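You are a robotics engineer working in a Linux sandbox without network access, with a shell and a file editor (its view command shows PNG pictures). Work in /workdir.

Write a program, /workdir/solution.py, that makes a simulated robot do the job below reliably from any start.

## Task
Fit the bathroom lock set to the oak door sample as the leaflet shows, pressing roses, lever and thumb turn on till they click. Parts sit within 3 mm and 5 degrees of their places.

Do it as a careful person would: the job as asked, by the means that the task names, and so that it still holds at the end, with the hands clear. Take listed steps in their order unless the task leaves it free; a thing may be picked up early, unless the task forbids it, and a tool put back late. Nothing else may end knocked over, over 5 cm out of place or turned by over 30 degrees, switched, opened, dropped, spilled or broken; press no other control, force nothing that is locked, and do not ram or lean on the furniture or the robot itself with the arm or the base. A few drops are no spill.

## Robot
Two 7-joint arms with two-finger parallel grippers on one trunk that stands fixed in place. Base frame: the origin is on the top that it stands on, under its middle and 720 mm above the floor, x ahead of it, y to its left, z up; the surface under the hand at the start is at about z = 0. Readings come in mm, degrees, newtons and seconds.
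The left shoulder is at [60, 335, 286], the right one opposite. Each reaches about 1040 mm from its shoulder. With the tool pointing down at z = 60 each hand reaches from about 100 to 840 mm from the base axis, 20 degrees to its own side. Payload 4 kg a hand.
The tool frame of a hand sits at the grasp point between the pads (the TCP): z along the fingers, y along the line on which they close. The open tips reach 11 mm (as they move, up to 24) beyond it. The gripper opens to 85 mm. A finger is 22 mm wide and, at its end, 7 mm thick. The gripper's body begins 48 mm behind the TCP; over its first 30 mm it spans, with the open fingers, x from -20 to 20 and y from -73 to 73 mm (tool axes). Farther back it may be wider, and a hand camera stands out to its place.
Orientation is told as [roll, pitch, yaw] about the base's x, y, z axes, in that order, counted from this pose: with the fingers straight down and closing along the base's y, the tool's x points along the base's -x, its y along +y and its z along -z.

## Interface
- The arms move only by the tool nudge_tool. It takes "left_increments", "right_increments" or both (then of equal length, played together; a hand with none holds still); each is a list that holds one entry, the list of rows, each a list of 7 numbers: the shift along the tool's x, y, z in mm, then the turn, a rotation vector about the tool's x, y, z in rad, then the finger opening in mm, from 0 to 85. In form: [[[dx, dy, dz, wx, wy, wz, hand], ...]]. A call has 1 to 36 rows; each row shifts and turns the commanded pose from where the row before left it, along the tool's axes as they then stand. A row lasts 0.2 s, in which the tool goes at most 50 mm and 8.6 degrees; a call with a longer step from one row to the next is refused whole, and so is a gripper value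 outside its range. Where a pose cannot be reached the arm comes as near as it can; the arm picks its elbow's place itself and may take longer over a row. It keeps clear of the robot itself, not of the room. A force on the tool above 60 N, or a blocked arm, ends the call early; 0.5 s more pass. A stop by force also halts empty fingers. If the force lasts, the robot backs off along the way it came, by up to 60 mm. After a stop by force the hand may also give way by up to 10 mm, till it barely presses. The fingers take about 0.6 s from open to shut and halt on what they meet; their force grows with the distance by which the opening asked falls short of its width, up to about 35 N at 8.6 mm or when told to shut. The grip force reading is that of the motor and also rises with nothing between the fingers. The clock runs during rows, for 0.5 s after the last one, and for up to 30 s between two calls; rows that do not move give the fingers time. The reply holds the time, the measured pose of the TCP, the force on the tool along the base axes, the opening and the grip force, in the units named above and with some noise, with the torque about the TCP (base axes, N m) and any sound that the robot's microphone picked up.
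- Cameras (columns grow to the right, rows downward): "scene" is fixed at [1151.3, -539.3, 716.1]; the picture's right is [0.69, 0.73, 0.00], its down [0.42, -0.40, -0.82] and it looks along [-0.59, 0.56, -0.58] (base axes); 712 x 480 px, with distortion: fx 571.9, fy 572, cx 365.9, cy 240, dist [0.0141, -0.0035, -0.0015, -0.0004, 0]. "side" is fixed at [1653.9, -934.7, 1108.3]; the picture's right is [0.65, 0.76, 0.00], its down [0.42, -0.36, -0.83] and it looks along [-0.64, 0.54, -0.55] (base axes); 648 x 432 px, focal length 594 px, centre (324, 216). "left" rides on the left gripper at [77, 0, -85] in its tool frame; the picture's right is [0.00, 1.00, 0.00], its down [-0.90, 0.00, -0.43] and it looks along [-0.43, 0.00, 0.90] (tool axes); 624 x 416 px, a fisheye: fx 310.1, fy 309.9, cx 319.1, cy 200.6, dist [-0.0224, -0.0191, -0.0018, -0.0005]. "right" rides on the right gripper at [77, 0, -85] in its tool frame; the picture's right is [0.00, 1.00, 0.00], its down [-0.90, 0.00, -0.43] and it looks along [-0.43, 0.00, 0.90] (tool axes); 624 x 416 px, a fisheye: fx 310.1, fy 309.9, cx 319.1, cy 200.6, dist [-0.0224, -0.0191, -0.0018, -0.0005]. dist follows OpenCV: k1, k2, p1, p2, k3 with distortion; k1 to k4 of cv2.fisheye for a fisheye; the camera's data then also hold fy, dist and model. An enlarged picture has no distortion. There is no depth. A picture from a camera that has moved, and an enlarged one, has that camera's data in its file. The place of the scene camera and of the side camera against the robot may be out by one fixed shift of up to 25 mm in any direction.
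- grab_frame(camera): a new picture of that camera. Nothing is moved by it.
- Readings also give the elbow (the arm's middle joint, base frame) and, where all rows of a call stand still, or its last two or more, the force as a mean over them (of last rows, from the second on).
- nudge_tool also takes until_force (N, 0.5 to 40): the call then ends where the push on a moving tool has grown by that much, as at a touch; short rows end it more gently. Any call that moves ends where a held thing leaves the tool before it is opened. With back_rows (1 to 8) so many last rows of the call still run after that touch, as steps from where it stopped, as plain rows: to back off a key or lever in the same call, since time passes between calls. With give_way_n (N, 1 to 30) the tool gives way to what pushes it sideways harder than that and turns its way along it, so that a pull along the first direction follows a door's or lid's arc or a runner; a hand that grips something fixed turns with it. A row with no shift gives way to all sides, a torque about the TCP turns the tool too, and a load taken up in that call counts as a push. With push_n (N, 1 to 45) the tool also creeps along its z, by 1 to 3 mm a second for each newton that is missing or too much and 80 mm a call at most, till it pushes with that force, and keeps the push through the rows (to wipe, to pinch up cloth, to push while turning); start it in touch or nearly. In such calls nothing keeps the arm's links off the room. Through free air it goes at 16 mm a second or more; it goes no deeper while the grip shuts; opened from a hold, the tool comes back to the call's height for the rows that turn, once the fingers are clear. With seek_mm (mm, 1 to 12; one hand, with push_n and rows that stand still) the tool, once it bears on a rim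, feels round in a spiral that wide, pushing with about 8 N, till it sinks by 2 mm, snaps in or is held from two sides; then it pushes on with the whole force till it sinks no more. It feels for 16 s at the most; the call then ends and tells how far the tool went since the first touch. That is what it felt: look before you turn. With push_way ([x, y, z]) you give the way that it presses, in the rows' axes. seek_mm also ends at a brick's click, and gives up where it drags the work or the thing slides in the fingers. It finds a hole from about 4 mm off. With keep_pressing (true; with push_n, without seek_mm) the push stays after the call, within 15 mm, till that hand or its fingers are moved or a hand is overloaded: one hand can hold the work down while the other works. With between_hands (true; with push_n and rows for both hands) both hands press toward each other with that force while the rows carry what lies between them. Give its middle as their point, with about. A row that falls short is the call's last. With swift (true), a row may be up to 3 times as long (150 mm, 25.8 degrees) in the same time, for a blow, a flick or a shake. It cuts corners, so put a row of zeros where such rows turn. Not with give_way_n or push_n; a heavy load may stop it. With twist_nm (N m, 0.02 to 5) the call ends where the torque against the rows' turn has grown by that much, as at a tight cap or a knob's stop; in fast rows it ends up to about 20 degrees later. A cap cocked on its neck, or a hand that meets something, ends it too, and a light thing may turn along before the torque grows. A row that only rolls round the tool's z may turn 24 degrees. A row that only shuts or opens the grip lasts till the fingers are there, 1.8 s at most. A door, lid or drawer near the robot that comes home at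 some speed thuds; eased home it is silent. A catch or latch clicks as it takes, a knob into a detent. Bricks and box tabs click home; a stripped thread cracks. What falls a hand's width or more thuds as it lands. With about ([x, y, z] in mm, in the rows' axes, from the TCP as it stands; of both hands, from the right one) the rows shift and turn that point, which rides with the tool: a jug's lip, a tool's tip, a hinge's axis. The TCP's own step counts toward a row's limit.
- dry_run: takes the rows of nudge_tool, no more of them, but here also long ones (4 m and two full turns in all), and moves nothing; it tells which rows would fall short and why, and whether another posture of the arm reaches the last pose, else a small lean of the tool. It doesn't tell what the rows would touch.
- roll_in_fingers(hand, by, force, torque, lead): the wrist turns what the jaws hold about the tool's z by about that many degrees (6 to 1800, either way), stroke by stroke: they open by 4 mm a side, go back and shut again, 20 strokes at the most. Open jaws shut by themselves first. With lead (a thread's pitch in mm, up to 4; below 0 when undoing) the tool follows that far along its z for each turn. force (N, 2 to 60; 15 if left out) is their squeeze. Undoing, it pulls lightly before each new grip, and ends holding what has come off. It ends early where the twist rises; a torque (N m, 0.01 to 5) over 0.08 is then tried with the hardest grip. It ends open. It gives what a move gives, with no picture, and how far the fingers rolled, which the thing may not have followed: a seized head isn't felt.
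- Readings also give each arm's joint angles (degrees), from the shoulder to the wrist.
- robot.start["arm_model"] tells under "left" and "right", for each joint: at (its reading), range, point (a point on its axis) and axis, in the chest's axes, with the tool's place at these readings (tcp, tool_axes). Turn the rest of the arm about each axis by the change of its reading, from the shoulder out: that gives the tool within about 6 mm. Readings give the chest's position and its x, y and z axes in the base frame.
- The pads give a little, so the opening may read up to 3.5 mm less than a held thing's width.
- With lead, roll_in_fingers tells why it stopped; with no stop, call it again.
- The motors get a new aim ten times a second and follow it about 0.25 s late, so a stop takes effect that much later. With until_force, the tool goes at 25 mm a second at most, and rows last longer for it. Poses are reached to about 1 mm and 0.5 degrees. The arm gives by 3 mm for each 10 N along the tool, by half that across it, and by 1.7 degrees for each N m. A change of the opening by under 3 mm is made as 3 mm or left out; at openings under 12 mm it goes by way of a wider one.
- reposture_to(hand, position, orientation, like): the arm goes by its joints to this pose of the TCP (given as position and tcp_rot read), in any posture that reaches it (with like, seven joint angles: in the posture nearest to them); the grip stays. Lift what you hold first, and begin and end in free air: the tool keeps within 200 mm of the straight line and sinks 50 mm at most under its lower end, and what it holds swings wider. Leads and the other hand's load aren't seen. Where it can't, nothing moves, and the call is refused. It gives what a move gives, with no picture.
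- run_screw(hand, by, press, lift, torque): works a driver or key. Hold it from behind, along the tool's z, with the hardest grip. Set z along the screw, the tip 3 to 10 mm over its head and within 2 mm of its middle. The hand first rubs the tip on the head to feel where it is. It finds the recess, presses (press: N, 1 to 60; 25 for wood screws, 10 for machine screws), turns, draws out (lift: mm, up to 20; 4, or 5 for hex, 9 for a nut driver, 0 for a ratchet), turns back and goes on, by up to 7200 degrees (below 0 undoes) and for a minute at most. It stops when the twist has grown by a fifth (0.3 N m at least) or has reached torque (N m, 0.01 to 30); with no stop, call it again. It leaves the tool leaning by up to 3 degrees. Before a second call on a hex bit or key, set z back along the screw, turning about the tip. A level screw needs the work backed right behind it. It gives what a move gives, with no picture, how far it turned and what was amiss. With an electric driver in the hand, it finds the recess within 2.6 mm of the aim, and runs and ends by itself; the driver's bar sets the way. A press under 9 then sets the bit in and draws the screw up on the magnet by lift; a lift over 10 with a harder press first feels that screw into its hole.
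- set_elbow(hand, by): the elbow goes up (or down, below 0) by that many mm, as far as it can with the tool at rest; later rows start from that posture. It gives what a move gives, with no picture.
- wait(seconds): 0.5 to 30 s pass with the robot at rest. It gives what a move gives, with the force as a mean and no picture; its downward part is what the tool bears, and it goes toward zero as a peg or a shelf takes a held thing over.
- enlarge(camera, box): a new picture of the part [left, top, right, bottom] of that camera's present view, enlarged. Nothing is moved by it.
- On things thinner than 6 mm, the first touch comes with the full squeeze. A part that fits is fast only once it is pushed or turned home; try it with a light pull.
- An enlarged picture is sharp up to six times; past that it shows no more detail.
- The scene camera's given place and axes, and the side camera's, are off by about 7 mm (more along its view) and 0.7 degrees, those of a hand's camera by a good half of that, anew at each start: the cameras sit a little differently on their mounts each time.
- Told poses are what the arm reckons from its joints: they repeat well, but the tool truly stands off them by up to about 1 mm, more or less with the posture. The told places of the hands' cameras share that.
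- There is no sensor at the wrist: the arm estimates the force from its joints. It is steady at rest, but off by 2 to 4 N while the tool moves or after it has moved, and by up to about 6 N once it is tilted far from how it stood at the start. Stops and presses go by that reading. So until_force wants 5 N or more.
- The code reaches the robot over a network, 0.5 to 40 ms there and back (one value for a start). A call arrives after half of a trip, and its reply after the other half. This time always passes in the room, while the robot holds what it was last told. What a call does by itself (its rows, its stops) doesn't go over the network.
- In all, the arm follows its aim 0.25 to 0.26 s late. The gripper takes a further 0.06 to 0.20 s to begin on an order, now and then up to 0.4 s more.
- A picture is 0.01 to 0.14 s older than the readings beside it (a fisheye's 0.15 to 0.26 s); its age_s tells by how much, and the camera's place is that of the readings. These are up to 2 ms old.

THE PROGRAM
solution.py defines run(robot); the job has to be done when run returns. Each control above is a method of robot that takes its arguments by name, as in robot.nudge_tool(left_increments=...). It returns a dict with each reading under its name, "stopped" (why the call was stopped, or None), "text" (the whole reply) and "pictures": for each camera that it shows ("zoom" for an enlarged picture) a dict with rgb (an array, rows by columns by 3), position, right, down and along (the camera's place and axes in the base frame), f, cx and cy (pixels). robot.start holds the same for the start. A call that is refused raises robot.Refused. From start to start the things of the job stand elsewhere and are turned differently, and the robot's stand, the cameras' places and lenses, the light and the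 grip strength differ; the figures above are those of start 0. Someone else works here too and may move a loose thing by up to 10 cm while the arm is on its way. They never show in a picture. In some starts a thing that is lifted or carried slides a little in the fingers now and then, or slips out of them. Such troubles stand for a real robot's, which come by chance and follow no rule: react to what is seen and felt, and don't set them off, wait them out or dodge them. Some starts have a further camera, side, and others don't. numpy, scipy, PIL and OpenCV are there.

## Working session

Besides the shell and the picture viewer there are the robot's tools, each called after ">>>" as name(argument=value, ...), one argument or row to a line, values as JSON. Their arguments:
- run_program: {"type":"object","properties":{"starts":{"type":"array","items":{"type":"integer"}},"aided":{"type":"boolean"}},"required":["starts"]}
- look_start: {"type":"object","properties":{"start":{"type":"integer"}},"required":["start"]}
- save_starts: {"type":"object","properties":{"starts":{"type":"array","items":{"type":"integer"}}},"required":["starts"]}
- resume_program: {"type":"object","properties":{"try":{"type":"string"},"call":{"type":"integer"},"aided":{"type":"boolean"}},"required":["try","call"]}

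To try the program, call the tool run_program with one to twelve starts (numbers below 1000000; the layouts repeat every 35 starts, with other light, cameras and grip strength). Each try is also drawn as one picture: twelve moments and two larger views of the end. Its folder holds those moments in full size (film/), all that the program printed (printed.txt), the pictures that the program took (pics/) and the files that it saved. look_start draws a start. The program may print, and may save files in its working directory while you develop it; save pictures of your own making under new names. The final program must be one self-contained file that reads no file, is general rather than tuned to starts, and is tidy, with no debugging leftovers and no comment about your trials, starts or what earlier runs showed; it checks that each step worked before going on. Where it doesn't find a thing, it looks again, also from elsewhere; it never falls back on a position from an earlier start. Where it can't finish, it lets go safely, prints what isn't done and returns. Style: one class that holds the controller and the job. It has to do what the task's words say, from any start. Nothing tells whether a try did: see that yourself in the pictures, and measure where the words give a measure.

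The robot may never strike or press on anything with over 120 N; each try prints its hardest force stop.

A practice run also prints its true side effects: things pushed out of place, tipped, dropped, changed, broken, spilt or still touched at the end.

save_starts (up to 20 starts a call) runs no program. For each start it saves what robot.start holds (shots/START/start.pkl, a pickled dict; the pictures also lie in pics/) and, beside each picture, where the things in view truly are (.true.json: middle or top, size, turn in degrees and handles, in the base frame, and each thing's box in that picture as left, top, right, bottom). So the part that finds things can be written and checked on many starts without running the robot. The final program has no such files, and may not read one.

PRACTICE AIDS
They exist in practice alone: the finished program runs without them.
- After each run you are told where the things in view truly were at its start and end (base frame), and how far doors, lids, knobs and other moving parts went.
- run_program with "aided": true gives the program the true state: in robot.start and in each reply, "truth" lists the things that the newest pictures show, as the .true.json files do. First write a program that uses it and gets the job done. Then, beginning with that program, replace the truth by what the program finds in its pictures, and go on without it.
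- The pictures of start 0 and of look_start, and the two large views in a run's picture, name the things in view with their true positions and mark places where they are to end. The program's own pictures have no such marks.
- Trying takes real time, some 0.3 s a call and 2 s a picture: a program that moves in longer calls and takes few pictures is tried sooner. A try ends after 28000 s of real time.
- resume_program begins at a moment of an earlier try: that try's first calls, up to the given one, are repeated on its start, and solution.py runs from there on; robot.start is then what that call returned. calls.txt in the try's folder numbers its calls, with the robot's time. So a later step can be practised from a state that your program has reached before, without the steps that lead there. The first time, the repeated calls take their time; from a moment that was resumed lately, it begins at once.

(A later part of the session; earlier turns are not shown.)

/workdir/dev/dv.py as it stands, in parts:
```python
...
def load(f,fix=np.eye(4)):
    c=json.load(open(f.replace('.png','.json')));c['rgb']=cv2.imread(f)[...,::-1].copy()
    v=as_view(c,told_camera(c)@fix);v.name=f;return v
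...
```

```bash
cd /workdir; cat src/50_robot.py src/45_grasps.py
```

```text
# ---------------------------------------------------------------- the controller and the job

HANDS = ('left', 'right')
OTHER = dict(zip(HANDS, HANDS[::-1]))
CLUTTER, LIFT, LOOK_FROM, STANDOFF, HOVER, RELEASE = 45.0, 100.0, 100.0, 55.0, 10.0, 12.0
TOUCH, FLUSH, RUN_UP = 7.0, 5.0, 15.0
HANDOVER, RELAY = 6.0, 14.0
SURVEY = np.array([(-280, -90, 10), (-260, 160, 10), (20, 190, 10), (20, -130, 10), (310, -110, 10), (330, 70, 10)])
BEHIND = box((-900, -190), (-900, 900), (-700, 1500))


class Setback(Exception):
    """A step did not work out."""


class Refusal(Setback):
    """A move cannot be made; the robot has not stirred."""


class LockFitter:
    def __init__(self, robot):
        self.robot, self.now = robot, robot.start
        self.random = np.random.default_rng(0)
        self.chains = {h: arm_chain(self.now['arm_model'][h], self.now['chest position']) for h in HANDS}
        self.cameras = {name: as_view(p, told_camera(p)) for name, p in self.now['pictures'].items()}
        self.mounts = {h: inv(self.tool(h)) @ self.cameras[h].camera for h in HANDS}
        self.fixes = {name: np.eye(4) for name in self.cameras}
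        self.aims = {h: self.tool(h) for h in HANDS}
        self.openings = {h: OPEN for h in HANDS}
        self.loads = {h: None for h in HANDS}
        self.margin = 50.0
        self.sounds = []
        self.door = self.leaflet = None
        self.scene_agrees, self.surveys, self.pushes = False, 0, 0
        self.parts, self.fitted, self.home = {}, [], set()

    # ------------------------------------------------------------ readings

    def call(self, control, **arguments):
        try:
            reply = getattr(self.robot, control)(**arguments)
        except self.robot.Refused as refusal:
            raise Refusal(f'{control} was refused: {refusal}')
        if 'left_position' in reply:
            self.now = reply
        if reply.get('heard'):
            self.sounds.append(str(reply['heard']))
        for hand, load in self.loads.items():
            if load and (self.gap(hand) < 2 or f'{hand} hand): the held thing left' in str(reply.get('stopped'))):
                self.lose(hand)
        return reply

    def lose(self, hand):
        """A part has left the fingers: it is in its seat, or back where it lay, or else has to be looked for."""
        name = self.loads[hand].name
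        lain = self.parts[name]
        self.parts[name], self.loads[hand] = self.load_pose(hand), None
        self.aims = {h: self.tool(h) for h in HANDS}
        if not self.at_seat(name):
            if norm((self.parts.pop(name) - lain)[:2, 3]) < 15 and lain[2, 3] < DOOR_TOP:
                self.parts[name] = lain
        raise Setback(f'the {name} has slipped out of the fingers')

    def tool(self, hand):
        axes = Rotation.from_euler('xyz', self.now[hand + '_tcp_rot'], degrees=True).as_matrix()
        return pose(self.now[hand + '_position'], axes) @ DOWN

    def joints(self, hand):
        return np.array(self.now[hand + '_joint angles'], float)

    def gap(self, hand):
        return self.now[hand + '_finger_gap']

    def click(self):
        return any('snap' in sound for sound in self.sounds)

    # ------------------------------------------------------------ what is in the way

    def furniture(self):
        leaflet = placed(self.door, [LEAFLET_ZONE]) if self.leaflet is None else placed(self.leaflet, LEAFLET.solids)
        return placed(self.door, FIXTURES + LADDER) + leaflet + MAST + [BEHIND]

    def things(self, *without):
        held = [load.name for load in self.loads.values() if load]
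        return solids_of({name: m for name, m in self.parts.items() if name not in (*without, *held)})

    def columns(self):
        """The arms' bases, generously."""
        feet = [self.chains[hand].points[0] * (1, 1, 0) - 6 * X for hand in HANDS]
        return [rod(foot - 20 * Z, foot + 340 * Z, 66) for foot in feet]

    def arm_solids(self, hand, q=None, bare=False):
        """An arm with its column, hand and load, as it stands or in the posture q."""
        tools, points, axes = forward(self.chains[hand], np.array([self.joints(hand) if q is None else q]))
        nodes, load = spine(points, axes)[0], self.loads[hand]
        solids = placed(tools[0], fingers(round(self.gap(hand))) + PALM)
        solids += placed(tools[0] @ load.pose, shape_of(load.name).solids) if load and not bare else []
        for link in (0, 1, 3, 4, 6, 7, 9):
            a, b, radius = nodes[link], nodes[link + 1], SPINE_RADII[link]
            solids.append(rod(a - radius * unit(b - a), b + radius * unit(b - a), radius, radius - 5))
        return solids

    def arm_room(self, hand, q, other):
        """How far the links keep from the surroundings, the other arm and their own hand."""
        tools, points, axes = forward(self.chains[hand], q)
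        centres, radii = arm_balls(points, axes)
        room = np.minimum(clearance(self.furniture() + other, centres, 130), centres[..., 2] - CLUTTER) - radii
        column = points[:, 1, None] * np.c_[np.ones((5, 2)), np.linspace(0.2, 1, 5)]
        own = np.concatenate([column, centres[:, :8]], 1)
        palm = carried(tools, [(0, 0, -30), (30, 0, -110), (0, 0, -190), (0, 0, -300)])
        return np.minimum(room.min(1), norm(own[:, :, None] - palm[:, None], axis=3).min((1, 2)) - 125)

    def hand_room(self, hand, tools, other):
        """How far the hand and its load keep from everything, loose things on the table included."""
        cover, load = hand_balls(round(self.gap(hand))), self.loads[hand]
        if load:
            cover = np.concatenate([cover, balls(placed(load.pose, shape_of(load.name).solids), 20)])
        centres = carried(tools, cover[:, :3])
        room = np.minimum(clearance(self.furniture() + self.things() + other, centres, 110), centres[..., 2] - CLUTTER)
        return (room - cover[:, 3]).min(1)

    def room(self, hand, q):
        other = self.arm_solids(OTHER[hand])
        tools = forward(self.chains[hand], q)[0]
        return np.c_[self.arm_room(hand, q, other), self.hand_room(hand, tools, other)]

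    # ------------------------------------------------------------ moving

    def postures(self, hand, goals, other=None):
        """The best posture for each tool pose, and its cost (infinite where there is none)."""
        chain, now = self.chains[hand], self.joints(hand)
        starts = seeds(chain, goals, now)
        q, reached = inverse(chain, np.repeat(goals, starts.shape[1], 0), starts.reshape(-1, 7))
        cost = np.full(len(q), np.inf)
        if reached.any():
            found = q[reached]
            room = self.arm_room(hand, found, self.arm_solids(OTHER[hand]) if other is None else other)
            effort = strain(chain, found) + np.abs(found - now).max(1) / 150 + ramp(room, 45, 15)
            cost[reached] = np.where(room > 15, effort, np.inf)
        pick = np.arange(len(goals)) * starts.shape[1] + cost.reshape(len(goals), -1).argmin(1)
        return q[pick], cost[pick]

    def detour(self, hand, q):
        """A cost for a posture whose straight way leads through the other arm or the furniture."""
        return 2 * ramp(self.room(hand, np.linspace(self.joints(hand), q, 9)[1:-1]).min(), 10, -60)

    def route(self, hand, goal, margin, retreat):
        """Postures that lead to the goal along straight lines in joint space, or None. From tight
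        ends the way has to gain room by retreat mm for each degree, until it has the margin."""
        chain, start = self.chains[hand], self.joints(hand)
        ends = np.array([start, goal])
        at_ends = self.room(hand, ends) - 4

        def free(q):
            needed = (at_ends + retreat * np.abs(q[:, None] - ends).max(2)[..., None]).min(1)
            return (self.room(hand, q) >= np.minimum(needed, margin)).all(1)

        def linked(a, b):
            count = int(np.abs(b - a) @ (0.4, 0.4, 0.3, 0.35, 0.2, 0.2, 0.1)) + 2
            way = a + np.r_[1:count, 0.25, 0.5, count - 0.5, count - 0.25][:, None] / count * (b - a)
            return free(way[::4]).all() and free(way).all()

        if linked(start, goal):
            return [goal]
        from_start, to_goal = [], []
        for spread in (8, 16, 28, 45):
            vias = start + self.random.uniform(0, 1, (200, 1)) * (goal - start) + self.random.normal(0, spread, (200, 7))
            vias = vias[(limit_room(chain, vias).min(1) > 8) & (strain(chain, vias) < 6)]
            vias = vias[free(vias)] if len(vias) else vias
            for via in sorted(vias, key=lambda v: norm(v - ends, axis=1).sum())[:30]:
                first, second = linked(start, via), linked(via, goal)
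                if first and second:
                    return [via, goal]
                from_start += [via] * bool(first)
                to_goal += [via] * bool(second)
            for a, b in sorted(product(from_start, to_goal), key=lambda pair: norm(pair[0] - pair[1]))[:25]:
                if linked(a, b):
                    return [a, b, goal]
        return None

    def swing(self, hand, q, goal=None):
        """Goes straight in joint space, in as many pieces as the robot's own limits for that ask."""
        way = np.linspace(self.joints(hand), q, 21)
        tools = forward(self.chains[hand], way)[0]
        track, goal = tools[:, :3, 3], tools[-1] if goal is None else goal
        if min(track[[0, -1], 2]) - track[:, 2].min() < 35 and norm(track - np.linspace(track[0], track[-1], 21), axis=1).max() < 150:
            try:
                reply = self.call('reposture_to', hand=hand, position=goal[:3, 3].tolist(), like=q.tolist(),
                                  orientation=euler_angles(goal @ DOWN))
            except Refusal:
                if np.abs(way[-1] - way[0]).max() < 15:
                    return self.move(hand, tools[10], goal)
            else:
                self.aims[hand] = goal
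                return self.arrive(hand, reply)
        self.swing(hand, way[10])
        self.swing(hand, q, goal)

    def arrive(self, hand, reply):
        """Checks a move through free air, and keeps the reckoned commanded pose true."""
        off = untwist(inv(self.aims[hand]) @ self.tool(hand))
        close = not reply['stopped'] and norm(off[:3]) < 2.5 and norm(off[3:]) < 1.5
        self.aims[hand] = self.aims[hand] @ twist(0.3 * off) if close else self.tool(hand)
        if reply['stopped'] or norm(off[:3]) > 25 or norm(off[3:]) > 6:
            raise Setback(f"the {hand} hand did not arrive: {reply['stopped'] or 'it fell short'}")
        return close

    def travel(self, hand, q, goal=None):
        way = self.route(hand, q, self.margin, 0.5) or self.route(hand, q, 12, 0.1)
        if way is None:
            raise Refusal(f'the {hand} arm finds no free way')
        for via in way[:-1]:
            self.swing(hand, via)
        self.swing(hand, q, goal)

    def rows(self, hand, goals, step=45.0, **options):
        """One nudge_tool call that runs straight from goal to goal."""
        poses = [self.aims[hand]]
        for goal in goals:
            poses += between(poses[-1], goal, max(step, norm(goal[:3, 3] - poses[-1][:3, 3]) * len(goals) / 34))
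        steps = [untwist(inv(a) @ b) for a, b in zip(poses, poses[1:])]
        table = [[*s[:3].tolist(), *np.radians(s[3:]).tolist(), float(self.openings[hand])] for s in steps]
        self.aims[hand] = poses[-1]
        return self.call('nudge_tool', **{hand + '_increments': [table]}, **options)

    def move(self, hand, *goals, step=40.0):
        if not self.arrive(hand, self.rows(hand, goals, step)):
            self.arrive(hand, self.rows(hand, goals[-1:], step))

    def feel(self, hand, goal, force, step=4.0):
        """Moves until the push has grown by the force, and tells whether it did."""
        start = self.aims[hand]
        touched = bool(self.rows(hand, [goal], step, until_force=force)['stopped'])
        if touched:
            way = goal[:3, 3] - start[:3, 3]
            share = (self.tool(hand) - start)[:3, 3] @ way / (way @ way)
            self.aims[hand] = pose(share * way) @ start @ twist(np.r_[0, 0, 0, share * untwist(inv(start) @ goal)[3:]])
        return touched

    def probe(self, hand, goal, near=2.0):
        """Feels its way to the goal, and tells how far it stays short. The force reading wavers,
        so a stop that is not near the goal counts only if the hand stops there again."""
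        left = np.inf
        while self.feel(hand, goal, TOUCH):
            before, left = left, apart(self.tool(hand), goal)[0]
            if left < near or left > before - 1.2 or self.click():
                return left
        return 0.0

    def jaws(self, hand, opening):
        self.openings[hand] = min(opening, OPEN)
        self.rows(hand, [self.aims[hand]])
        return self.gap(hand)

    def rest_posture(self, hand):
        """Folded back over its own shoulder, or as near to that as the surroundings allow."""
        q = np.tile([0.0, -20, 0, 104, 0, 96, np.clip(self.joints(hand)[6], -90, 90)], (5, 1))
        q[:, 0] = np.arange(0, 50, 10) * (1 if hand == 'left' else -1)
        room = np.minimum(self.arm_room(hand, q, []), self.hand_room(hand, forward(self.chains[hand], q)[0], []))
        return q[np.minimum(room, 35).argmax()]

    def rest(self, hand):
        q = self.rest_posture(hand)
        if np.abs(q - self.joints(hand))[:6].max() > 12:
            self.travel(hand, q)


# ---------------------------------------------------------------- grasps (tool poses in a part's axes)

Grasp = namedtuple('Grasp', 'pose width cost fits point closing')


def around(axis, vector, step=15):
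    return [moved(turn(axis, a), vector) for a in range(0, 180, step)]


def from_above(point, closing, width, depth, tilts, cost=0.0):
    """Grasps both ways round and tilted about the closing line, with the fingers' lowest corner depth below the point."""
    for way, tilt in product((1, -1), sorted({k * t for t in tilts for k in (1, -1)})):
        angle = np.radians(abs(tilt))
        beyond = (depth - 11 * np.sin(angle)) / np.cos(angle)
        m = frame(point, -Z, way * closing) @ turn(Y, tilt) @ shift(z=beyond - tip_reach(width))
        yield Grasp(m, width, cost + abs(tilt) / 14, True, point, closing)


def pads_only(name, grasp):
    """Whether the hand keeps clear of the part, but for its pads."""
    gap = grasp.width + 4
    points = hand_skin(gap) + (tip_reach(grasp.width) - tip_reach(gap)) * Z
    return distance(shape_of(name).solids, moved(grasp.pose, points)).min() > 1.2


@lru_cache
def fitting_grasps(name):
    """The grasps in which a part can be put into its seat."""
    if name in TUBES:
        grasps = [g._replace(cost=g.cost + 1.5 * (g.pose[1, 0] > 0))
                  for y in (17, 20, 24) for g in from_above(y * Y, X, 20, 6.5, (0, 10, 20), (y - 17) / 5)]
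    elif name in SPINDLE_RACK:
        width, _, length = 2 * shape_of(name).solids[0].half
        grasps = [g for closing in (X, Y) for g in from_above((length - 7) * Z, closing, int(width), 6.5, (0, 12, 24))]
    elif name == 'lever':
        grasps = from_above((0, 8, 40.5), X, 19, 12.5, (0, 10))
    elif name == 'thumb turn':
        grasps = from_above(26 * Z, X, 9, 6, (0, 10))
    else:
        grasps = [g for closing in around(Z, X) for g in from_above(4.5 * Z, closing, 52, 3.2, (0, 10, 19))]
    return [g for g in grasps if pads_only(name, g)]


def pinch_lines(name):
    """Middle, direction and length of lines along which a part can be pinched, and how poor a hold that is."""
    if name in TUBES:
        plate = int(2 * shape_of(name).solids[1].half[0])
        lines = [(y * Y, way, width, abs(y - 35) / 30) for y in (20, 35, 50, 66) for way, width in ((X, 20), (Z, 16))]
        return lines + [(1.5 * Y, X, plate, 3)] + [(35.5 * Y, Y, 75, 2)] * (name == 'bolt')
    if name in SPINDLE_RACK:
        width, _, length = 2 * shape_of(name).solids[0].half
        return [(share * length * Z, way, int(width), 0) for share in (0.15, 0.35, 0.5, 0.65, 0.85) for way in (X, Y)]
    if name == 'lever':
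        return ([((0, y, 40.5), way, 19, abs(y - 60) / 25) for y in range(18, 110, 15) for way in around(Y, X, 10)]
                + [(16 * Z, way, 21, 2.5) for way in around(Z, X, 10)])
    if name == 'thumb turn':
        return ([(23 * Z, Y, 36, 0), (26 * Z, X, 9, 1), (16.5 * Z, Z, 32, 2)]
                + [(z * Z, way, 23, 1) for z in (7, 11) for way in around(Z, X, 10)])
    return [(4 * Z, way, 52, 0) for way in around(Z, X)]


def rough_grasps(name, part, random, count):
    """Grasps that serve only to lift a part that lies in the given pose. A bar with flat sides
    rocks into line with the pads, so they may close more level than it lies."""
    down = -part[2, :3]
    lines = [entry for entry in pinch_lines(name) if abs(entry[1] @ down) < 0.4]
    odds = np.array([np.exp(-5 * abs(closing @ down)) for _, closing, _, _ in lines])
    for k in random.choice(len(lines), count, p=odds / odds.sum()) if lines else ():
        point, closing, width, cost = lines[k]
        lean, depth, side = random.uniform(-55, 55), random.uniform(0.5, min(1 + width / 2, 8)), random.triangular(-8, 0, 8)
        pads = unit(closing - (name in SPINDLE_RACK) * (closing @ down) * down) * random.choice((1, -1))
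        m = frame(point, down - (pads @ down) * pads, pads) @ turn(Y, lean) @ shift(side, 0, depth - tip_reach(width))
        yield Grasp(m, width, cost + abs(lean) / 25 + 5 / (depth + 1) + abs(side) / 8 - 0.6, False, point, closing)


def clamped(part, grasp):
    """The part's pose in the tool's axes once the pads have centred it and set its pinched faces square."""
    point, closing = moved(part, grasp.point), part[:3, :3] @ grasp.closing
    rock = np.degrees(np.cross(closing * np.sign(closing[1]), Y))
    return pose(point * (1, 0, 1)) @ twist(np.r_[0, 0, 0, rock]) @ pose(-point) @ part


def hand_gap(tools, gap, solids):
    """For each tool pose, how far a hand with that finger gap keeps from the solids."""
    points = hand_skin(round(gap))
    coarse = 3.0 * (points[:, 2] < tip_reach(round(gap)) - 26)
    return np.concatenate([(clearance(solids, carried(some, points), 16) - coarse).min(1)
                           for some in np.array_split(tools, len(tools) // 100 + 1)])


def spread_for(width, play):
    return min(width + 2 * play, OPEN)


def approach_room(tool, width, obstacles, margin):
    """The widest opening with which the hand gets to the tool pose, and the room that it has; or None."""
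    if hand_gap(tool[None], width, obstacles + [TABLE])[0] > margin:
        for play in (9, 6, 4, 2.5)[:3 if margin > 1 else 4]:
            way_in = np.array([tool @ shift(z=-back) for back in (0, 8, 20, 50)])
            if hand_gap(way_in, spread_for(width, play), obstacles + [TABLE]).min() > margin:
                return spread_for(width, play), hand_gap(way_in[1:], spread_for(width, play), obstacles).min()
    return None


def takeovers(name, grip, width):
    """The fitting grasps that a second hand can take while the first holds the part in that grip:
    each with its cost and with the symmetry that it goes by."""
    giver = placed(grip, fingers(round(width)) + fingers(min(round(width) + 14, OPEN)) + PALM)
    found = []
    for symmetry, g in product(shape_of(name).symmetries, fitting_grasps(name)):
        tool = symmetry @ g.pose
        if tool[:3, 2] @ grip[:3, 2] > 0.75:
            continue
        room = hand_gap(tool[None], g.width, giver)[0]
        if room > 2:
            way_in = np.array([tool @ shift(z=-back) for back in (0, 12, 30)])
            way_out = np.array([grip @ shift(z=-back) for back in (12, 30)])
            room = min(room, hand_gap(way_in, spread_for(g.width, 6), giver).min(),
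                       hand_gap(way_out, spread_for(width, 7), placed(tool, fingers(g.width) + PALM)).min())
        if room > 2:
            found.append((g.cost + 2 * ramp(room, 8, 2), symmetry, g))
    return sorted(found, key=rating)


def suits_fitting(name, grip, width):
    """Whether the part can be put in and pressed home from this grip."""
    off_axis = norm(moved(grip, tip_reach(width) * Z)[:2])
    return width == fitting_grasps(name)[0].width and grip[2, 2] < -0.85 and (name in TUBES or off_axis < 16)
```

```bash
cd /workdir; cat src/60_look.py src/65_parts.py
```

```text
    # ------------------------------------------------------------ looking

    def camera_pose(self, camera):
        told = self.tool(camera) @ self.mounts[camera] if camera in HANDS else self.cameras[camera].camera
        return told @ self.fixes[camera]

    def photo(self, camera, point, radius):
        """An enlarged picture of a ball round the point."""
        whole = self.cameras[camera]
        local = moved(inv(self.camera_pose(camera)), point)
        middle, size = pixels(whole, local), np.array(whole.rgb.shape[1::-1])
        if local[2] < 20 or not within(whole, middle, -40):
            raise Setback(f'the {camera} camera does not face that way')
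        half = max(whole.f * np.arctan(radius / norm(local)), 45)
        low, high = np.clip(middle - half, 0, size - 60), np.clip(middle + half, 60, size)
        if camera in HANDS:
            self.call('wait', seconds=0.5)
        picture = self.call('enlarge', camera=camera, box=[int(v) for v in (*low, *high)])['pictures']['zoom']
        view = as_view(picture, told_camera(picture) @ self.fixes[camera])
        view.name, view.slack = camera, 0.4 if camera in HANDS else 2.5
        view.screens = self.columns()
        for hand in HANDS:
            own = placed(self.tool(hand), fingers(round(self.gap(hand))))
            view.screens += own if hand == camera else self.arm_solids(hand, bare=True)
        return view

    def viewpoints(self, hand, point, distances, leans, earlier=(), roll=0, without=(), along=None, keep_clear=(), targets=None):
        """Costs, postures and tool poses for a clear look at the targets round the point: from another side than the
        earlier views, with the wrist rolled against theirs, and along a given line, as far as these are asked for."""
        sights = [moved(turn(Z, a + 7 * lean) @ turn(Y, lean), -Z) for lean in leans for a in range(0, 360, 45 if lean else 360)]
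        eyes = np.array([point - d * s for s in sights for d in distances])
        targets = point + 22 * np.array([X, -X, Y, -Y, 0.3 * Z]) if targets is None else targets
        other = self.arm_solids(OTHER[hand]) + list(keep_clear)
        blockers = self.furniture() + self.things(*without) + self.arm_solids(OTHER[hand], bare=True)
        targets = np.r_[targets[distance(blockers, targets) > 1], [point]]
        blind = np.array([6 * hidden(blockers, targets, eye).mean() for eye in eyes])
        for view in earlier:
            blind += 6 * ramp(unit(point - eyes) @ unit(point - view.camera[:3, 3]), np.cos(0.7), np.cos(0.35))
        if along is not None:
            blind += 6 * (1 - np.abs(unit(point - eyes) @ along))
        mount = self.mounts[hand] @ self.fixes[hand]
        tools = np.array([frame(eye, point - eye, X + 0.1 * Y) @ turn(Z, a) @ turn(X, -11) @ inv(mount)
                          for eye in eyes for a in range(0, 360, 45)])
        behind_fingers = hidden(fingers(round(self.gap(hand))), carried(inv(tools), targets).reshape(-1, 3), mount[:3, 3])
        cost = np.repeat(blind, 8) + 12 * behind_fingers.reshape(len(tools), -1).mean(1)
        for view in earlier:
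            cost += roll * np.clip((tools @ mount)[:, :3, 0] @ view.camera[:3, 0], 0.3, 1)
        usable = self.hand_room(hand, tools, other) > self.margin
        if not usable.any():
            return []
        q, effort = self.postures(hand, tools[usable], other)
        best = sorted(zip(effort + cost[usable], q, tools[usable]), key=rating)[:40]
        return [(cost + self.detour(hand, q), q, tool) for cost, q, tool in best if np.isfinite(cost)]

    def face(self, hand, point, distances, leans, **wishes):
        for _, q, tool in sorted(self.viewpoints(hand, point, distances, leans, **wishes), key=rating)[:8]:
            with suppress(Refusal):
                return self.travel(hand, q, tool)
        raise Setback(f'the {hand} hand finds no place to look from')

    def look(self, hand, point, radius, distances, leans, **wishes):
        self.face(hand, point, distances, leans, **wishes)
        return self.photo(hand, point, radius)

    def find_door(self):
        """Finds the door sample roughly from afar, and confirms it with a hand's camera."""
        views = list(self.cameras.values())
        for hand in ('right', 'left', 'right'):
            self.door = find_station(views)
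            self.parts = {name: self.door @ m for name, m in SPINDLE_RACK.items()}
            view = self.look(hand, moved(self.door, (0, 40, 40)), 380, (400, 450), (0, 20, 35))
            door, match = fit_pose(STATION, [view], find_station([view], self.door), (9, 9, 4, 0.5, 0.5, 2), (12, 6, 3, 2))
            if match > 0.3:
                self.door = door
                return view
            self.rest(hand)
            pictures = {name: self.call('grab_frame', camera=name)['pictures'][name] for name in self.cameras}
            views = [view] + [as_view(p, told_camera(p)) for p in pictures.values()]
        raise Setback('the door sample is nowhere to be seen')

    def calibrate(self, hand, views):
        """Finds how the hand's camera really sits, from looks at the door with the wrist turned."""
        self.rest(OTHER[hand])
        own = []
        for leans in ((0, 15), (40,), (30, 45), (20, 40)):
            own.append(self.look(hand, moved(self.door, (0, 50, 55)), 135, (250, 290), leans, earlier=own, roll=4))
        views += own
        door = shift(*self.door[:2, 3]) @ turn(Z, heading_of(self.door))

        def place(x, view):
            return inv(view.camera @ twist(x[6:12] if view.name == 'left' else x[12:])) @ door @ twist(x[:6])

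        x, match = fit(STATION, views, place, [6, 6, 0.7, 0.1, 0.1, 1.5] + 2 * [4, 4, 4, 0.5, 0.5, 0.5], (10, 6, 3, 1.5, 1, 0.7))
        if match < 0.25:
            raise Setback(f'the {hand} camera does not agree with itself')
        self.door = door @ twist(x[:6])
        for name, fix in zip(HANDS, (twist(x[6:12]), twist(x[12:]))):
            self.fixes[name] = self.fixes[name] @ fix
            for view in views:
                view.camera = view.camera @ fix if view.name == name else view.camera
        return match

    def get_bearings(self):
        """Finds the door sample, how the cameras sit, the leaflet's stand and the parts."""
        views = [self.find_door()]
        for hand, margin in (('right', 30), ('left', 22)):
            self.margin = margin
            self.calibrate(hand, views)
        self.parts = {name: self.door @ m for name, m in SPINDLE_RACK.items()}
        self.rest('left')
        scene = self.photo('scene', moved(self.door, (80, 60, 40)), 560)
        x, match = fit(STATION, [scene], lambda x, v: inv(v.camera @ twist(x)) @ self.door,
                       (18, 18, 18, 0.7, 0.7, 0.7), (40, 25, 12, 6, 3, 2))
        self.fixes['scene'], scene.camera = twist(x), scene.camera @ twist(x)
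        self.scene_agrees = match > 0.33
        leaflet, match = find_leaflet(views[:1] + [scene] * self.scene_agrees, self.door)
        self.leaflet = leaflet if match > 0.22 else None
        self.survey()

    def read(self, view):
        return read_metal(view, self.door, self.furniture())

    def nearest_hand(self, point):
        return min(HANDS, key=lambda hand: norm(point - self.chains[hand].points[1]))

    def survey(self):
        """Looks over the whole worktop for the loose parts."""
        spots = moved(self.door, SURVEY + self.random.normal(0, (25, 25, 0), np.shape(SURVEY)) * (self.surveys > 0))
        leans = ((0, 15, 30, 42), (30, 42), (20, 50))[self.surveys % 3]
        self.surveys += 1
        views = []
        for hand in HANDS:
            self.rest(OTHER[hand])
            for spot in spots:
                if self.nearest_hand(spot) == hand:
                    with suppress(Setback):
                        views.append(self.read(self.look(hand, spot, 240, (380, 430), leans)))
        if self.scene_agrees:
            self.rest(HANDS[-1])
            views.append(self.read(self.photo('scene', moved(self.door, (20, 0, 20)), 520)))
        held = [load.name for load in self.loads.values() if load]
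        self.parts = {n: m for n, m in self.parts.items() if n in (*self.fitted, *SPINDLE_RACK, *held)}
        self.identify(views)
        for colour in {shape_of(name).colour for name in SEATS if name not in self.parts}:
            patches = [unclaimed(patch, self.parts) for patch in metal_spots(views, self.door, colour)]
            for patch in [patch for patch in patches if len(patch) > 20][:4]:
                if any(shape_of(name).colour == colour for name in SEATS if name not in self.parts):
                    with suppress(Setback):
                        self.identify(self.close_views(patch.mean(0) + 15 * Z, 120))

    def identify(self, views):
        missing = [name for name in SEATS if name not in self.parts]
        fixed = self.furniture() + self.columns()
        self.parts = identify(missing, self.parts, views, self.door, fixed, self.random, self.surveys > 1)

    def close_views(self, point, radius, without=(), targets=None):
        """Two looks at the point from different sides."""
        first = self.nearest_hand(point)
        for hand in (first, OTHER[first]):
            views = []
            with suppress(Setback):
                self.rest(OTHER[hand])
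                for leans in ((0, 15, 30, 45), (30, 45)):
                    view = self.look(hand, point, radius, (230, 280), leans, earlier=views, without=without, targets=targets)
                    views.append(self.read(view))
                return views
        raise Setback('neither hand can get a look at it')

    def locate(self, name):
        """Finds from close by exactly how a loose part lies."""
        model, guess = shape_of(name), self.parts[name]
        middle = moved(guess, model.middle)
        try:
            views = self.close_views(middle, model.radius + 40, [name])
        except Setback:
            self.forget(name)
            raise
        if name in SPINDLE_RACK and abs(guess[2, 2]) > 0.97:
            self.parts[name], match = fit_pose(model, views, guess, (1, 1, 1, 0.7, 0.7, 1), (2.5, 1.2, 0.7), self.furniture())
            if match > 0.2:
                return
        spots = middle * (1, 1, 0) + floor_at(self.door, middle) * Z + self.random.normal(0, (12, 12, 0), (50, 3))
        lean = 180 if guess[2, 2] < 0.85 else model.lean
        found = settle(model, views, guess, self.furniture()), search(model, views, spots, self.random, self.furniture(), lean)
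        score, part = max(found, key=rating)
        self.parts[name] = bedded(model, part, self.furniture() + [TABLE])
        if score < SURE + 0.08 * (name in SPINDLE_RACK):
            self.forget(name)
            raise Setback('it is no longer where it was')

    def fixed_solids(self):
        return self.furniture() + solids_of({name: self.parts[name] for name in self.fitted})

    def anchored(self, view, point):
        """The view with its camera shifted so that the door sample, near the point, is where it is known to be."""
        rims = [ROSE.edges + np.r_[SEATS[n][:3, 3], [0] * 10] for n in self.fitted if n.endswith('rose')]
        solids = DOOR.solids + solids_of({name: SEATS[name] for name in self.fitted})
        sample_piece = SimpleNamespace(solids=solids, edges=np.concatenate([DOOR.edges] + rims), middle=moved(inv(self.door), point))
        loads = [s for h, load in self.loads.items() if load for s in placed(self.load_pose(h), shape_of(load.name).solids)]
        view.slack = 0.1
        door, match = fit_pose(sample_piece, [view], self.door, (1, 1, 1, 0.15, 0.15, 0.15), (3, 1.5, 0.8, 0.6), loads)
        if match > 0.25:
            view.camera = self.door @ inv(door) @ view.camera
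        view.slack = 0.2 if match > 0.25 else 1.0
        return view

    def in_seat(self, name, views):
        """The pose on the way into its seat in which the part best explains the views, and how well it shows there."""
        model, seat, screens = shape_of(name), self.door @ SEATS[name], self.fixed_solids()
        guesses = [seat @ pose(-short * model.way - out * Y) for short in np.arange(0, min(model.depth, 50), 1.5)
                   for out in ((0, 2, 4) if name in THROUGH else (0,))]
        likely = sorted(guesses[1:] + [self.parts.get(name, seat)], key=lambda m: -evidence(model, views, m, screens, 1.0))
        found = [fit_pose(model, views, m, (1, 1, 1, 1, 1, 2), (2.5, 1.2, 0.7), screens)[0] for m in [seat] + likely[:4]]
        part = max(found, key=lambda m: evidence(model, views, m, screens))
        votes = support(model, views, part, screens)
        return part, votes.sum() / (len(votes) + 10)

    def examine(self, name):
        """Looks at the part's seat, and tells whether the part is in it or on the way in. An empty
        mortise has the edges of a flush faceplate, so that counts only for one that was pushed there."""
        model, seat = shape_of(name), self.door @ SEATS[name]
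        pushed = name in self.parts and self.offset(name)[0] < 2 * FLUSH
        targets = moved(seat, thinned(model.points, 150))
        targets = targets[distance(self.fixed_solids(), targets) > 1]
        point = moved(seat, -6 * Y) if name in TUBES else targets.mean(0)
        views = self.close_views(point, 90, [name], targets)
        self.parts[name], shown = self.in_seat(name, [self.anchored(view, point) for view in views])
        flush = name in TUBES and self.offset(name)[0] < FLUSH
        if not (pushed if flush else shown > (0.17 if pushed else 0.25)):
            self.forget(name)
        return name in self.parts

    def forget(self, name):
        self.parts.pop(name, None)
```

```bash
cd /workdir; cat dev/debug.py; cat build.sh; ls runs/030_start23 | head -30; cat runs/030_start23/printed.txt | head -40
```

```text
import pickle, time, traceback, os
np.set_printoptions(suppress=True, precision=1, linewidth=250)
KIND = {'tubular latch': 'latch', 'tubular bolt': 'bolt', 'door rose': 'rose', 'lever handle': 'lever', 'thumb turn': 'thumb turn', 'thick spindle': 'thick spindle', 'thin spindle': 'thin spindle'}
def slim(v):
    return dict(rgb=cv2.imencode('.jpg', v.rgb, [cv2.IMWRITE_JPEG_QUALITY, 97, cv2.IMWRITE_JPEG_SAMPLING_FACTOR, cv2.IMWRITE_JPEG_SAMPLING_FACTOR_444])[1], **{k: x for k, x in vars(v).items() if k not in ('rgb', 'blurs', 'screens', 'metal')}, screens=[tuple(s) for s in v.screens])
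class Debug(LockFitter):
    calls, depth, shots = 0, 0, 0
    def log(s, *a):
        with open('log.txt', 'a') as f: print('%4.0f c%d%s' % (s.now['t'], s.calls, ' ' * s.depth), *a, file=f)
    def call(s, control, **k):
        try: r = LockFitter.call(s, control, **k)
        except Refusal as e: s.log('REFUSED', e, *([k['hand'], s.joints(k['hand']), np.array(k['like']), s.joints(OTHER[k['hand']])] if 'like' in k else [])); raise
        except Setback as e: s.calls += 1; s.log('  > LOST', control, str(s.now.get('heard')), e); raise
        s.calls += 1
        with open('trace.pkl', 'ab') as f: pickle.dump(dict(c=s.calls, control=control, k=k, r={a: b for a, b in r.items() if a not in ('pictures', 'truth', 'text')}), f)
        if r.get('truth') and control == 'enlarge': s.truth = r['truth']
        if r.get('heard') or (r.get('stopped') and 'as much as was asked' not in r['stopped']):
            s.log('  >', control, r.get('heard') or '', '|', str(r.get('stopped')).split(';')[0][-70:])
        return r
    def photo(s, c, p, r):
        v = LockFitter.photo(s, c, p, r)
        v.truth, v.number = getattr(s, 'truth', []), s.shots
        os.makedirs('views', exist_ok=True)
        pickle.dump(dict(view=slim(v), door=s.door, leaflet=s.leaflet, parts=dict(s.parts), fitted=list(s.fitted), tools={h: s.tool(h) for h in HANDS}, loads={h: l and dict(vars(l)) for h, l in s.loads.items()}, point=p, stack=[f.name for f in traceback.extract_stack() if f.name in TRACED]), open('views/%03d.pkl' % s.shots, 'wb'))
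        s.shots += 1
        return v
    def err(s, name, m):
        sh = shape_of(name); c = moved(m, sh.middle)
        ts = [t for t in getattr(s, 'truth', []) if t['name'] in KIND and SHAPES[KIND[t['name']]] is sh and 'centre' in t]
        if not ts: return ''
        t = min(ts, key=lambda t: norm(c - t['centre']))
        return 'err %s tilt %.0f/%.0f yaw %.0f' % (c - t['centre'], np.degrees(np.arccos(np.clip(m[2, 2], -1, 1))), t.get('tilt', 0), (heading_of(m) - t['yaw'] + 90) % 180 - 90)
    def save(s):
        pickle.dump({k: v for k, v in vars(s).items() if k not in ('robot', 'now', 'cameras')} | {'cameras': {n: slim(v) for n, v in s.cameras.items()}}, open('state%d.pkl' % s.calls, 'wb'))
    def after(s, n, a, r, before):
        if n == 'check_load':
            l = s.loads[a[0]]; sup = [support(shape_of(l.name), [v], s.load_pose(a[0]), s.fixed_solids()) for v in a[1]]
            return 'sup %s change %s gap %.1f %s' % (' '.join('%.0f/%d' % (x.sum(), len(x)) for x in sup), untwist(inv(pose(l.pose[:3, 3])) @ l.pose @ inv(before) @ pose(l.pose[:3, 3])), s.gap(a[0]), s.err(l.name, s.load_pose(a[0])))
        if n in ('locate', 'examine') and a[0] in s.parts: return '%s %s %s' % ('sc%.2f' % LAST['score'] if n == 'locate' else '', np.array(s.offset(a[0])) if r else '', s.err(a[0], s.parts[a[0]]))
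        if n == 'in_seat': return 'shown %.2f' % r[1]
        if n == 'pick': return 'm%.2f' % LAST['match']
        if n == 'survey': return ' '.join('%s%s' % (k[:7], moved(inv(s.door) @ m, shape_of(k).middle).round()) for k, m in s.parts.items() if k not in s.fitted) + ' ERR ' + ' '.join('%.0f' % norm(np.array(e.split('[')[1].split(']')[0].split(), float)) if (e := s.err(k, m)) else '?' for k, m in s.parts.items() if k not in s.fitted)
        if n == 'plan_pick': return r and '%s cost %.1f lean %.0f w%d open %d fits %s' % (r.hand, r.cost, np.degrees(np.arccos(-r.tool[2, 2])), r.grasp.width, r.opening, r.grasp.fits)
        if n == 'spindle_top': return moved(inv(s.door @ SEATS[a[0]]), r)
        if n == 'find_lugs': return s.err(s.loads[a[0]].name, s.load_pose(a[0]))
        if n in ('feel', 'seek'): return '%s %s F %s' % ('%.0fN' % a[2] if n == 'feel' else '', 'short %s' % ((inv(s.door) @ a[1])[:3, 3] - (inv(s.door) @ s.tool(a[0]))[:3, 3]) if n == 'feel' else 'went %s' % ((inv(s.door) @ s.tool(a[0]))[:3, 3] - (inv(s.door) @ before)[:3, 3]), np.array(s.now[a[0] + '_contact_force']))
        if n == 'grip': return 'gap %.1f' % s.gap(a[0])
        if n == 'push': return 'left %.1f' % s.last_short
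        if n == 'get_bearings': return 'door %s %.1f scene %s leaflet %s' % (s.door[:3, 3], heading_of(s.door), s.scene_agrees, s.leaflet is not None)
        return '%.2f' % r if isinstance(r, (float, np.floating)) else r if isinstance(r, bool) else ''
    def short_of(s, *a):
        s.last_short = LockFitter.short_of(s, *a); return s.last_short
LAST = dict(match=0, score=0)
real_fit_pose, real_settle = fit_pose, settle
def fit_pose(*a, **k):
    r = real_fit_pose(*a, **k); LAST['match'] = r[1]; return r
def settle(*a, **k):
    r = real_settle(*a, **k); LAST['score'] = max(LAST['score'], r[0]); return r
TRACED = 'get_bearings calibrate survey locate examine in_seat plan_pick pick hand_over find_lugs put_down insert push align spindle_top slide_in seek feel check_load grip clear_away fit_part'.split()
def traced(n):
    f = getattr(LockFitter, n)
    def g(s, *a, **k):
        before = s.loads[a[0]].pose if n == 'check_load' else s.tool(a[0]) if n == 'seek' else None
        if n == 'locate': LAST['score'] = 0
        words = ' '.join(x for x in a if isinstance(x, str)); first = s.shots
        if n in ('fit_part', 'insert', 'hand_over', 'find_lugs'): s.save()
        s.depth += 1
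        try: r = f(s, *a, **k)
        except Setback as e: s.depth -= 1; s.log('!!', n, words, e); raise
        s.depth -= 1
        if n == 'feel' and not r: return r
        s.log(n, words, 'v%d-%d' % (first, s.shots - 1) if s.shots > first else '', s.after(n, a, r, before))
        return r
    setattr(Debug, n, g)
for n_ in TRACED:
    if hasattr(LockFitter, n_): traced(n_)
def run(robot):
    s = Debug(robot)
    try: s.work()
    except Exception: s.log(traceback.format_exc()); print(traceback.format_exc()[-600:])
    s.log('END cpu %.0f' % time.process_time())
#!/bin/sh
cat /workdir/src/*.py "$@" > /workdir/solution.py
calls.txt
film
film.png
log.txt
pics
printed.txt
solution.py
state113.pkl
state141.pkl
state157.pkl
state191.pkl
state206.pkl
state239.pkl
state253.pkl
state259.pkl
state298.pkl
state305.pkl
state332.pkl
state338.pkl
state372.pkl
state431.pkl
state55.pkl
state69.pkl
state98.pkl
trace.pkl
views
first rose: the first rose has slipped out of the fingers
first rose: it stops 7 mm short
second rose: the fingers did not get it
second rose: it is no longer where it was
second rose: the second rose has slipped out of the fingers
second rose: it is no longer where it was
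second rose: it is no longer where it was
second rose: it is nowhere to be seen
second rose: it is no longer where it was
second rose: it is no longer where it was
second rose: it is nowhere to be seen
second rose: it is no longer where it was
second rose: it is nowhere to be seen
second rose: it is no longer where it was
The second rose could not be fitted.
Not fitted: second rose, lever, thumb turn
```

```bash
cd /workdir; cat > dev/tr.py <<'EOF'
import pickle,sys,numpy as np
np.set_printoptions(suppress=True,precision=1,linewidth=250)
def trace(run):
    out=[]
    with open(f'/workdir/runs/{run}/trace.pkl','rb') as f:
        while True:
            try: out.append(pickle.load(f))
            except EOFError: break
    return out
if __name__=='__main__':
    run,hand,a,b=sys.argv[1],sys.argv[2],int(sys.argv[3]),int(sys.argv[4])
    for e in trace(run):
        if a<=e['c']<=b and hand+'_position' in e['r']:
            r=e['r'];k=e['k']
            who=k.get('hand') or ('left' if 'left_increments' in k else 'right' if 'right_increments' in k else '')
            print(e['c'],e['control'][:6],who[:1],'%.0f'%r['t'],np.array(r[hand+'_position']),np.array(r[hand+'_tcp_rot']),'gap',r[hand+'_finger_gap'],'gf',r[hand+'_grasp_force'],'F',np.array(r[hand+'_contact_force']),r.get('heard') or '',str(r.get('stopped') or '')[-50:])
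EOF
python3 dev/tr.py 030_start23 right 372 396; python3 dev/tr.py 030_start23 right 420 436
```

```text
372 nudge_ r 730 [435.9 106.1 161.9] [ -0.1   0.  -90. ] gap 28.7 gf 0.2 F [-0.4 -0.3  0.5]  
373 repost r 733 [808.9 -69.4 162.7] [   9.3   26.6 -126.7] gap 28.7 gf 0.0 F [-0.6  0.  -0.9]  
374 wait  734 [809.  -68.  162.6] [   9.9   26.7 -126.4] gap 28.7 gf 0.0 F [-0.8 -0.2 -0.5]  
376 repost r 737 [ 832.8 -141.1  128.6] [-46.3  12.7 172.1] gap 28.7 gf 0.0 F [ 2.2  1.2 -1.3]  
377 wait  738 [ 832.8 -141.   128.7] [-46.3  12.8 172.2] gap 28.7 gf 0.1 F [ 2.2  1.3 -1.3]  
379 repost r 765 [849.5 -31.9 130.9] [  -7.8   34.6 -156.5] gap 28.7 gf 0.1 F [-0.2 -0.2 -0.8]  
380 repost r 766 [829.9 -47.5 111. ] [   0.4   32.9 -152.4] gap 28.7 gf 0.0 F [0.6 0.3 0.3]  
381 wait  767 [829.5 -47.4 110.2] [   0.4   32.8 -152.4] gap 28.7 gf 0.1 F [ 0.6  0.3 -0.4]  
383 nudge_ r 768 [829.5 -47.4 110.1] [   0.4   32.8 -152.4] gap 70.0 gf 0.1 F [ 0.6  0.3 -0.4]  
384 nudge_ r 769 [860.3 -32.   54.2] [   0.    32.7 -152.6] gap 70.0 gf 0.1 F [ 1.   0.7 -0.4]  
385 nudge_ r 772 [877.1 -23.1  25.9] [   0.    32.8 -152.6] gap 70.0 gf 0.1 F [ 0.5  0.6 -0.6]  
386 nudge_ r 773 [877.4 -22.9  26.3] [   0.    32.8 -152.6] gap 0.0 gf 40.0 F [-0.2  1.   1.2]  
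387 nudge_ r 774 [877.1 -22.6  25.4] [   0.    32.8 -152.6] gap 62.4 gf 0.0 F [0.  1.1 1.1]  
388 nudge_ r 776 [828.5 -47.3 108.7] [   0.    32.8 -152.6] gap 62.4 gf 0.0 F [0.6 0.3 0.4]  
389 repost r 780 [ 228.3 -329.   404.4] [   0.1    0.  -160.5] gap 62.4 gf 0.0 F [-0.3  0.4  0. ]  
390 repost r 785 [771.5 -38.4 145.8] [  30.5   23.4 -116.7] gap 62.4 gf 0.1 F [ 0.1 -0.4 -0.9]  
391 wait  786 [771.6 -38.7 146.9] [  30.5   23.4 -116.7] gap 62.4 gf 0.0 F [ 0.2 -0.8 -1.1]  
393 repost r 790 [823.9 -70.8 169. ] [-26.1  -0.1 134.5] gap 62.4 gf 0.1 F [1.7 0.2 0.8]  
394 wait  791 [823.8 -70.8 169.2] [-26.2   0.  134.5] gap 62.4 gf 0.0 F [1.7 0.1 0.9]  
396 repost r 798 [ 228.5 -328.5  404.6] [  0.    0.1 127.5] gap 62.4 gf 0.1 F [ 0.6 -1.2  0.7]  
421 repost r 856 [813.8 -38.2  93.1] [  10.8   59.  -165.1] gap 62.4 gf 0.1 F [ 1.2  0.8 -0.4]  
422 wait  857 [813.7 -38.2  93. ] [  10.8   59.  -165.2] gap 62.4 gf 0.1 F [ 1.3  0.8 -0.3]  
424 repost r 864 [886.6 -50.4  89.8] [   4.1   48.5 -163.1] gap 62.4 gf 0.0 F [ 0.6  1.  -0.2]  
425 wait  865 [886.4 -50.2  90.8] [   4.2   48.6 -163.1] gap 62.4 gf 0.1 F [0.2 0.8 0.7]  
427 nudge_ r 866 [886.4 -50.2  90.7] [   4.2   48.6 -163.1] gap 70.3 gf 0.1 F [0.2 0.7 0.7]  
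428 nudge_ r 867 [934.5 -40.7  48. ] [   4.2   48.5 -163.1] gap 70.3 gf 0.2 F [1.3 1.5 0.1]  
429 nudge_ r 869 [960.1 -35.   25.2] [   4.2   48.6 -163. ] gap 70.3 gf 0.1 F [ 1.7  0.5 -0.3]  
430 nudge_ r 871 [960.1 -34.6  25.5] [   4.3   48.7 -163. ] gap 51.2 gf 53.9 F [1.3 0.8 1.1]  
431 nudge_ r 873 [959.5 -35.7 123.5] [   4.2   48.5 -163.1] gap 51.2 gf 53.7 F [0.5 1.2 0. ]  
432 repost r 878 [714.9 -25.5 179.3] [-28.3 -11.9 134.1] gap 51.2 gf 53.1 F [ 1.5  1.3 -2.1]  
434 repost r 883 [ 228.3 -329.1  404.2] [ -0.2  -0.1 132.2] gap 0.0 gf 39.4 F [0.4 1.2 2. ] thud, thud, thud, thud 
435 repost l 885 [ 228.8 -329.1  404.2] [ -0.1  -0.1 132.2] gap 0.0 gf 39.4 F [0.3 1.3 1.9]  
436 wait  886 [ 228.8 -329.   404.2] [ -0.1  -0.1 132.2] gap 0.0 gf 39.0 F [0.4 1.1 1.9]  
```

View /workdir/runs/030_start23/film.png

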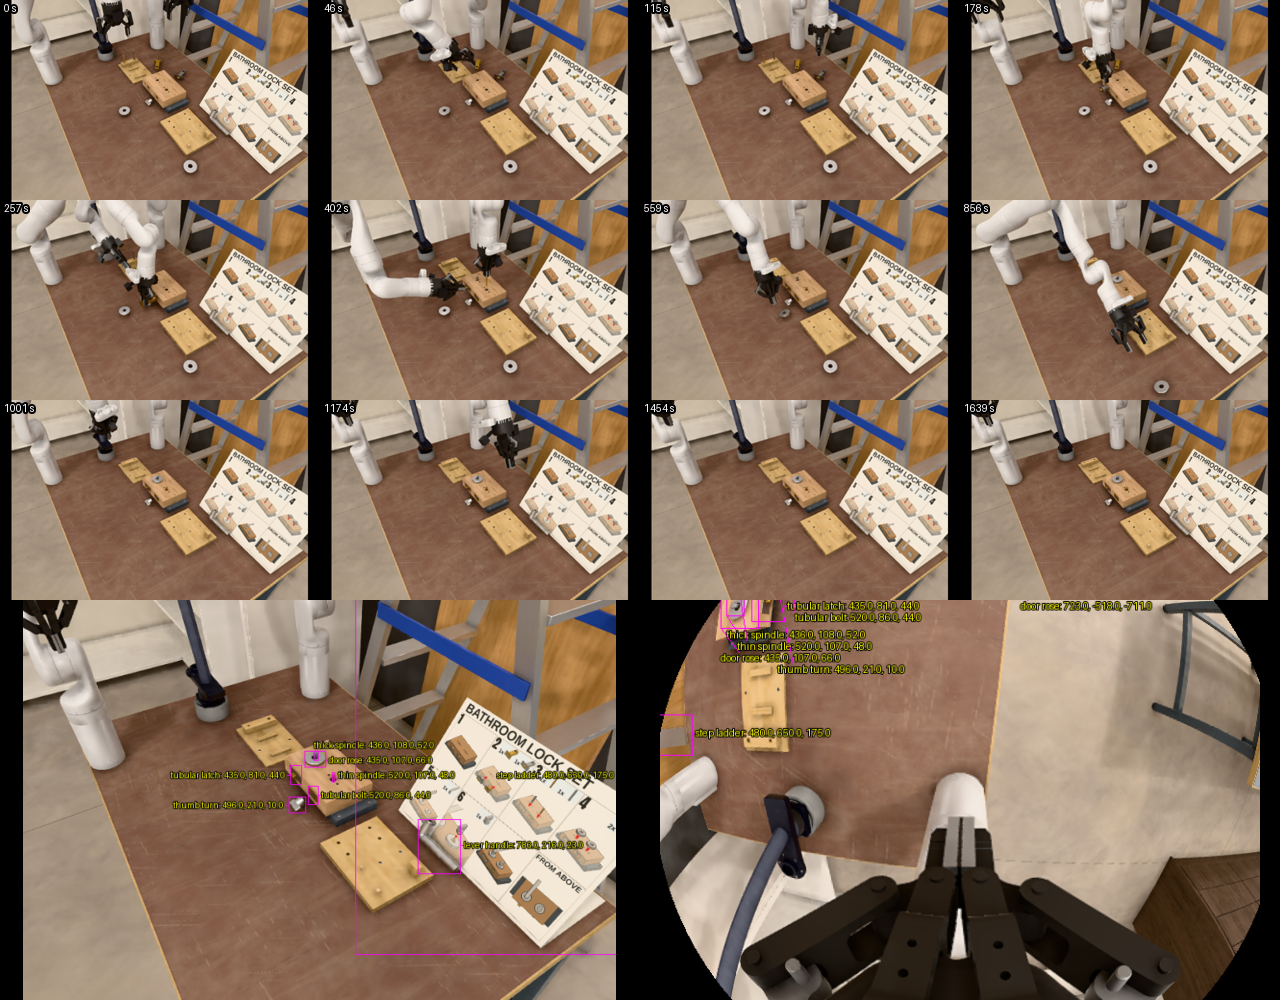

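```bash
cd /workdir; for d in runs/02[2-9]_* runs/030_*; do [ -f $d/log.txt ] && grep -B3 'did not get it' $d/log.txt | grep 'plan_pick\|!! grip' | sed "s|^|$d |" | cut -c1-170; done; echo; for d in runs/02[2-9]_* runs/030_*; do [ -f $d/log.txt ] && grep 'LOST' $d/log.txt | sed "s|^|$d |" | cut -c1-170; done
```

```text
runs/022_start7 1566 c866  plan_pick lever  left cost 2.1 lean 31 w18 open 36 fits True
runs/022_start7 1579 c874   !! grip left lever the fingers did not get it
runs/024_start6  688 c351  plan_pick second rose  right cost 1.4 lean 0 w52 open 70 fits True
runs/024_start6  707 c361   !! grip right second rose the fingers did not get it
runs/030_start15  656 c339  plan_pick second rose  right cost 0.9 lean 10 w52 open 70 fits True
runs/030_start15  670 c347   !! grip right second rose the fingers did not get it
runs/030_start23  738 c378  plan_pick second rose  right cost 2.3 lean 33 w52 open 70 fits False
runs/030_start23  774 c387   !! grip right second rose the fingers did not get it

runs/023_start2  232 c115     > LOST nudge_tool None the bolt has slipped out of the fingers
runs/023_start2  432 c194     > LOST nudge_tool None the thick spindle has slipped out of the fingers
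runs/023_start9  482 c206     > LOST nudge_tool None the thin spindle has slipped out of the fingers
runs/023_start9  739 c315     > LOST reposture_to thud the first rose has slipped out of the fingers
runs/023_start9  822 c351     > LOST nudge_tool None the first rose has slipped out of the fingers
runs/023_start9 1078 c454     > LOST reposture_to None the first rose has slipped out of the fingers
runs/023_start9 1168 c491     > LOST nudge_tool None the first rose has slipped out of the fingers
runs/024_start2  151 c74     > LOST nudge_tool thud the latch has slipped out of the fingers
runs/024_start6  143 c73     > LOST nudge_tool None the latch has slipped out of the fingers
runs/024_start7  148 c71     > LOST nudge_tool None the latch has slipped out of the fingers
runs/024_start7 1022 c509     > LOST nudge_tool None the lever has slipped out of the fingers
runs/024_start7 1063 c528     > LOST reposture_to thud the lever has slipped out of the fingers
runs/024_start8  316 c157     > LOST nudge_tool None the thick spindle has slipped out of the fingers
runs/024_start8  509 c269     > LOST nudge_tool None the first rose has slipped out of the fingers
runs/024_start8  543 c285     > LOST reposture_to thud the first rose has slipped out of the fingers
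runs/024_start8  731 c376     > LOST nudge_tool None the second rose has slipped out of the fingers
runs/024_start8  932 c475     > LOST reposture_to thud the lever has slipped out of the fingers
runs/030_start20  488 c260     > LOST reposture_to thud the first rose has slipped out of the fingers
runs/030_start21  604 c309     > LOST nudge_tool None the second rose has slipped out of the fingers
runs/030_start21  634 c325     > LOST nudge_tool None the second rose has slipped out of the fingers
runs/030_start21  663 c341     > LOST nudge_tool None the second rose has slipped out of the fingers
runs/030_start21  692 c357     > LOST nudge_tool None the second rose has slipped out of the fingers
runs/030_start23  494 c261     > LOST reposture_to thud the first rose has slipped out of the fingers
runs/030_start23  879 c433     > LOST reposture_to thud the second rose has slipped out of the fingers
```

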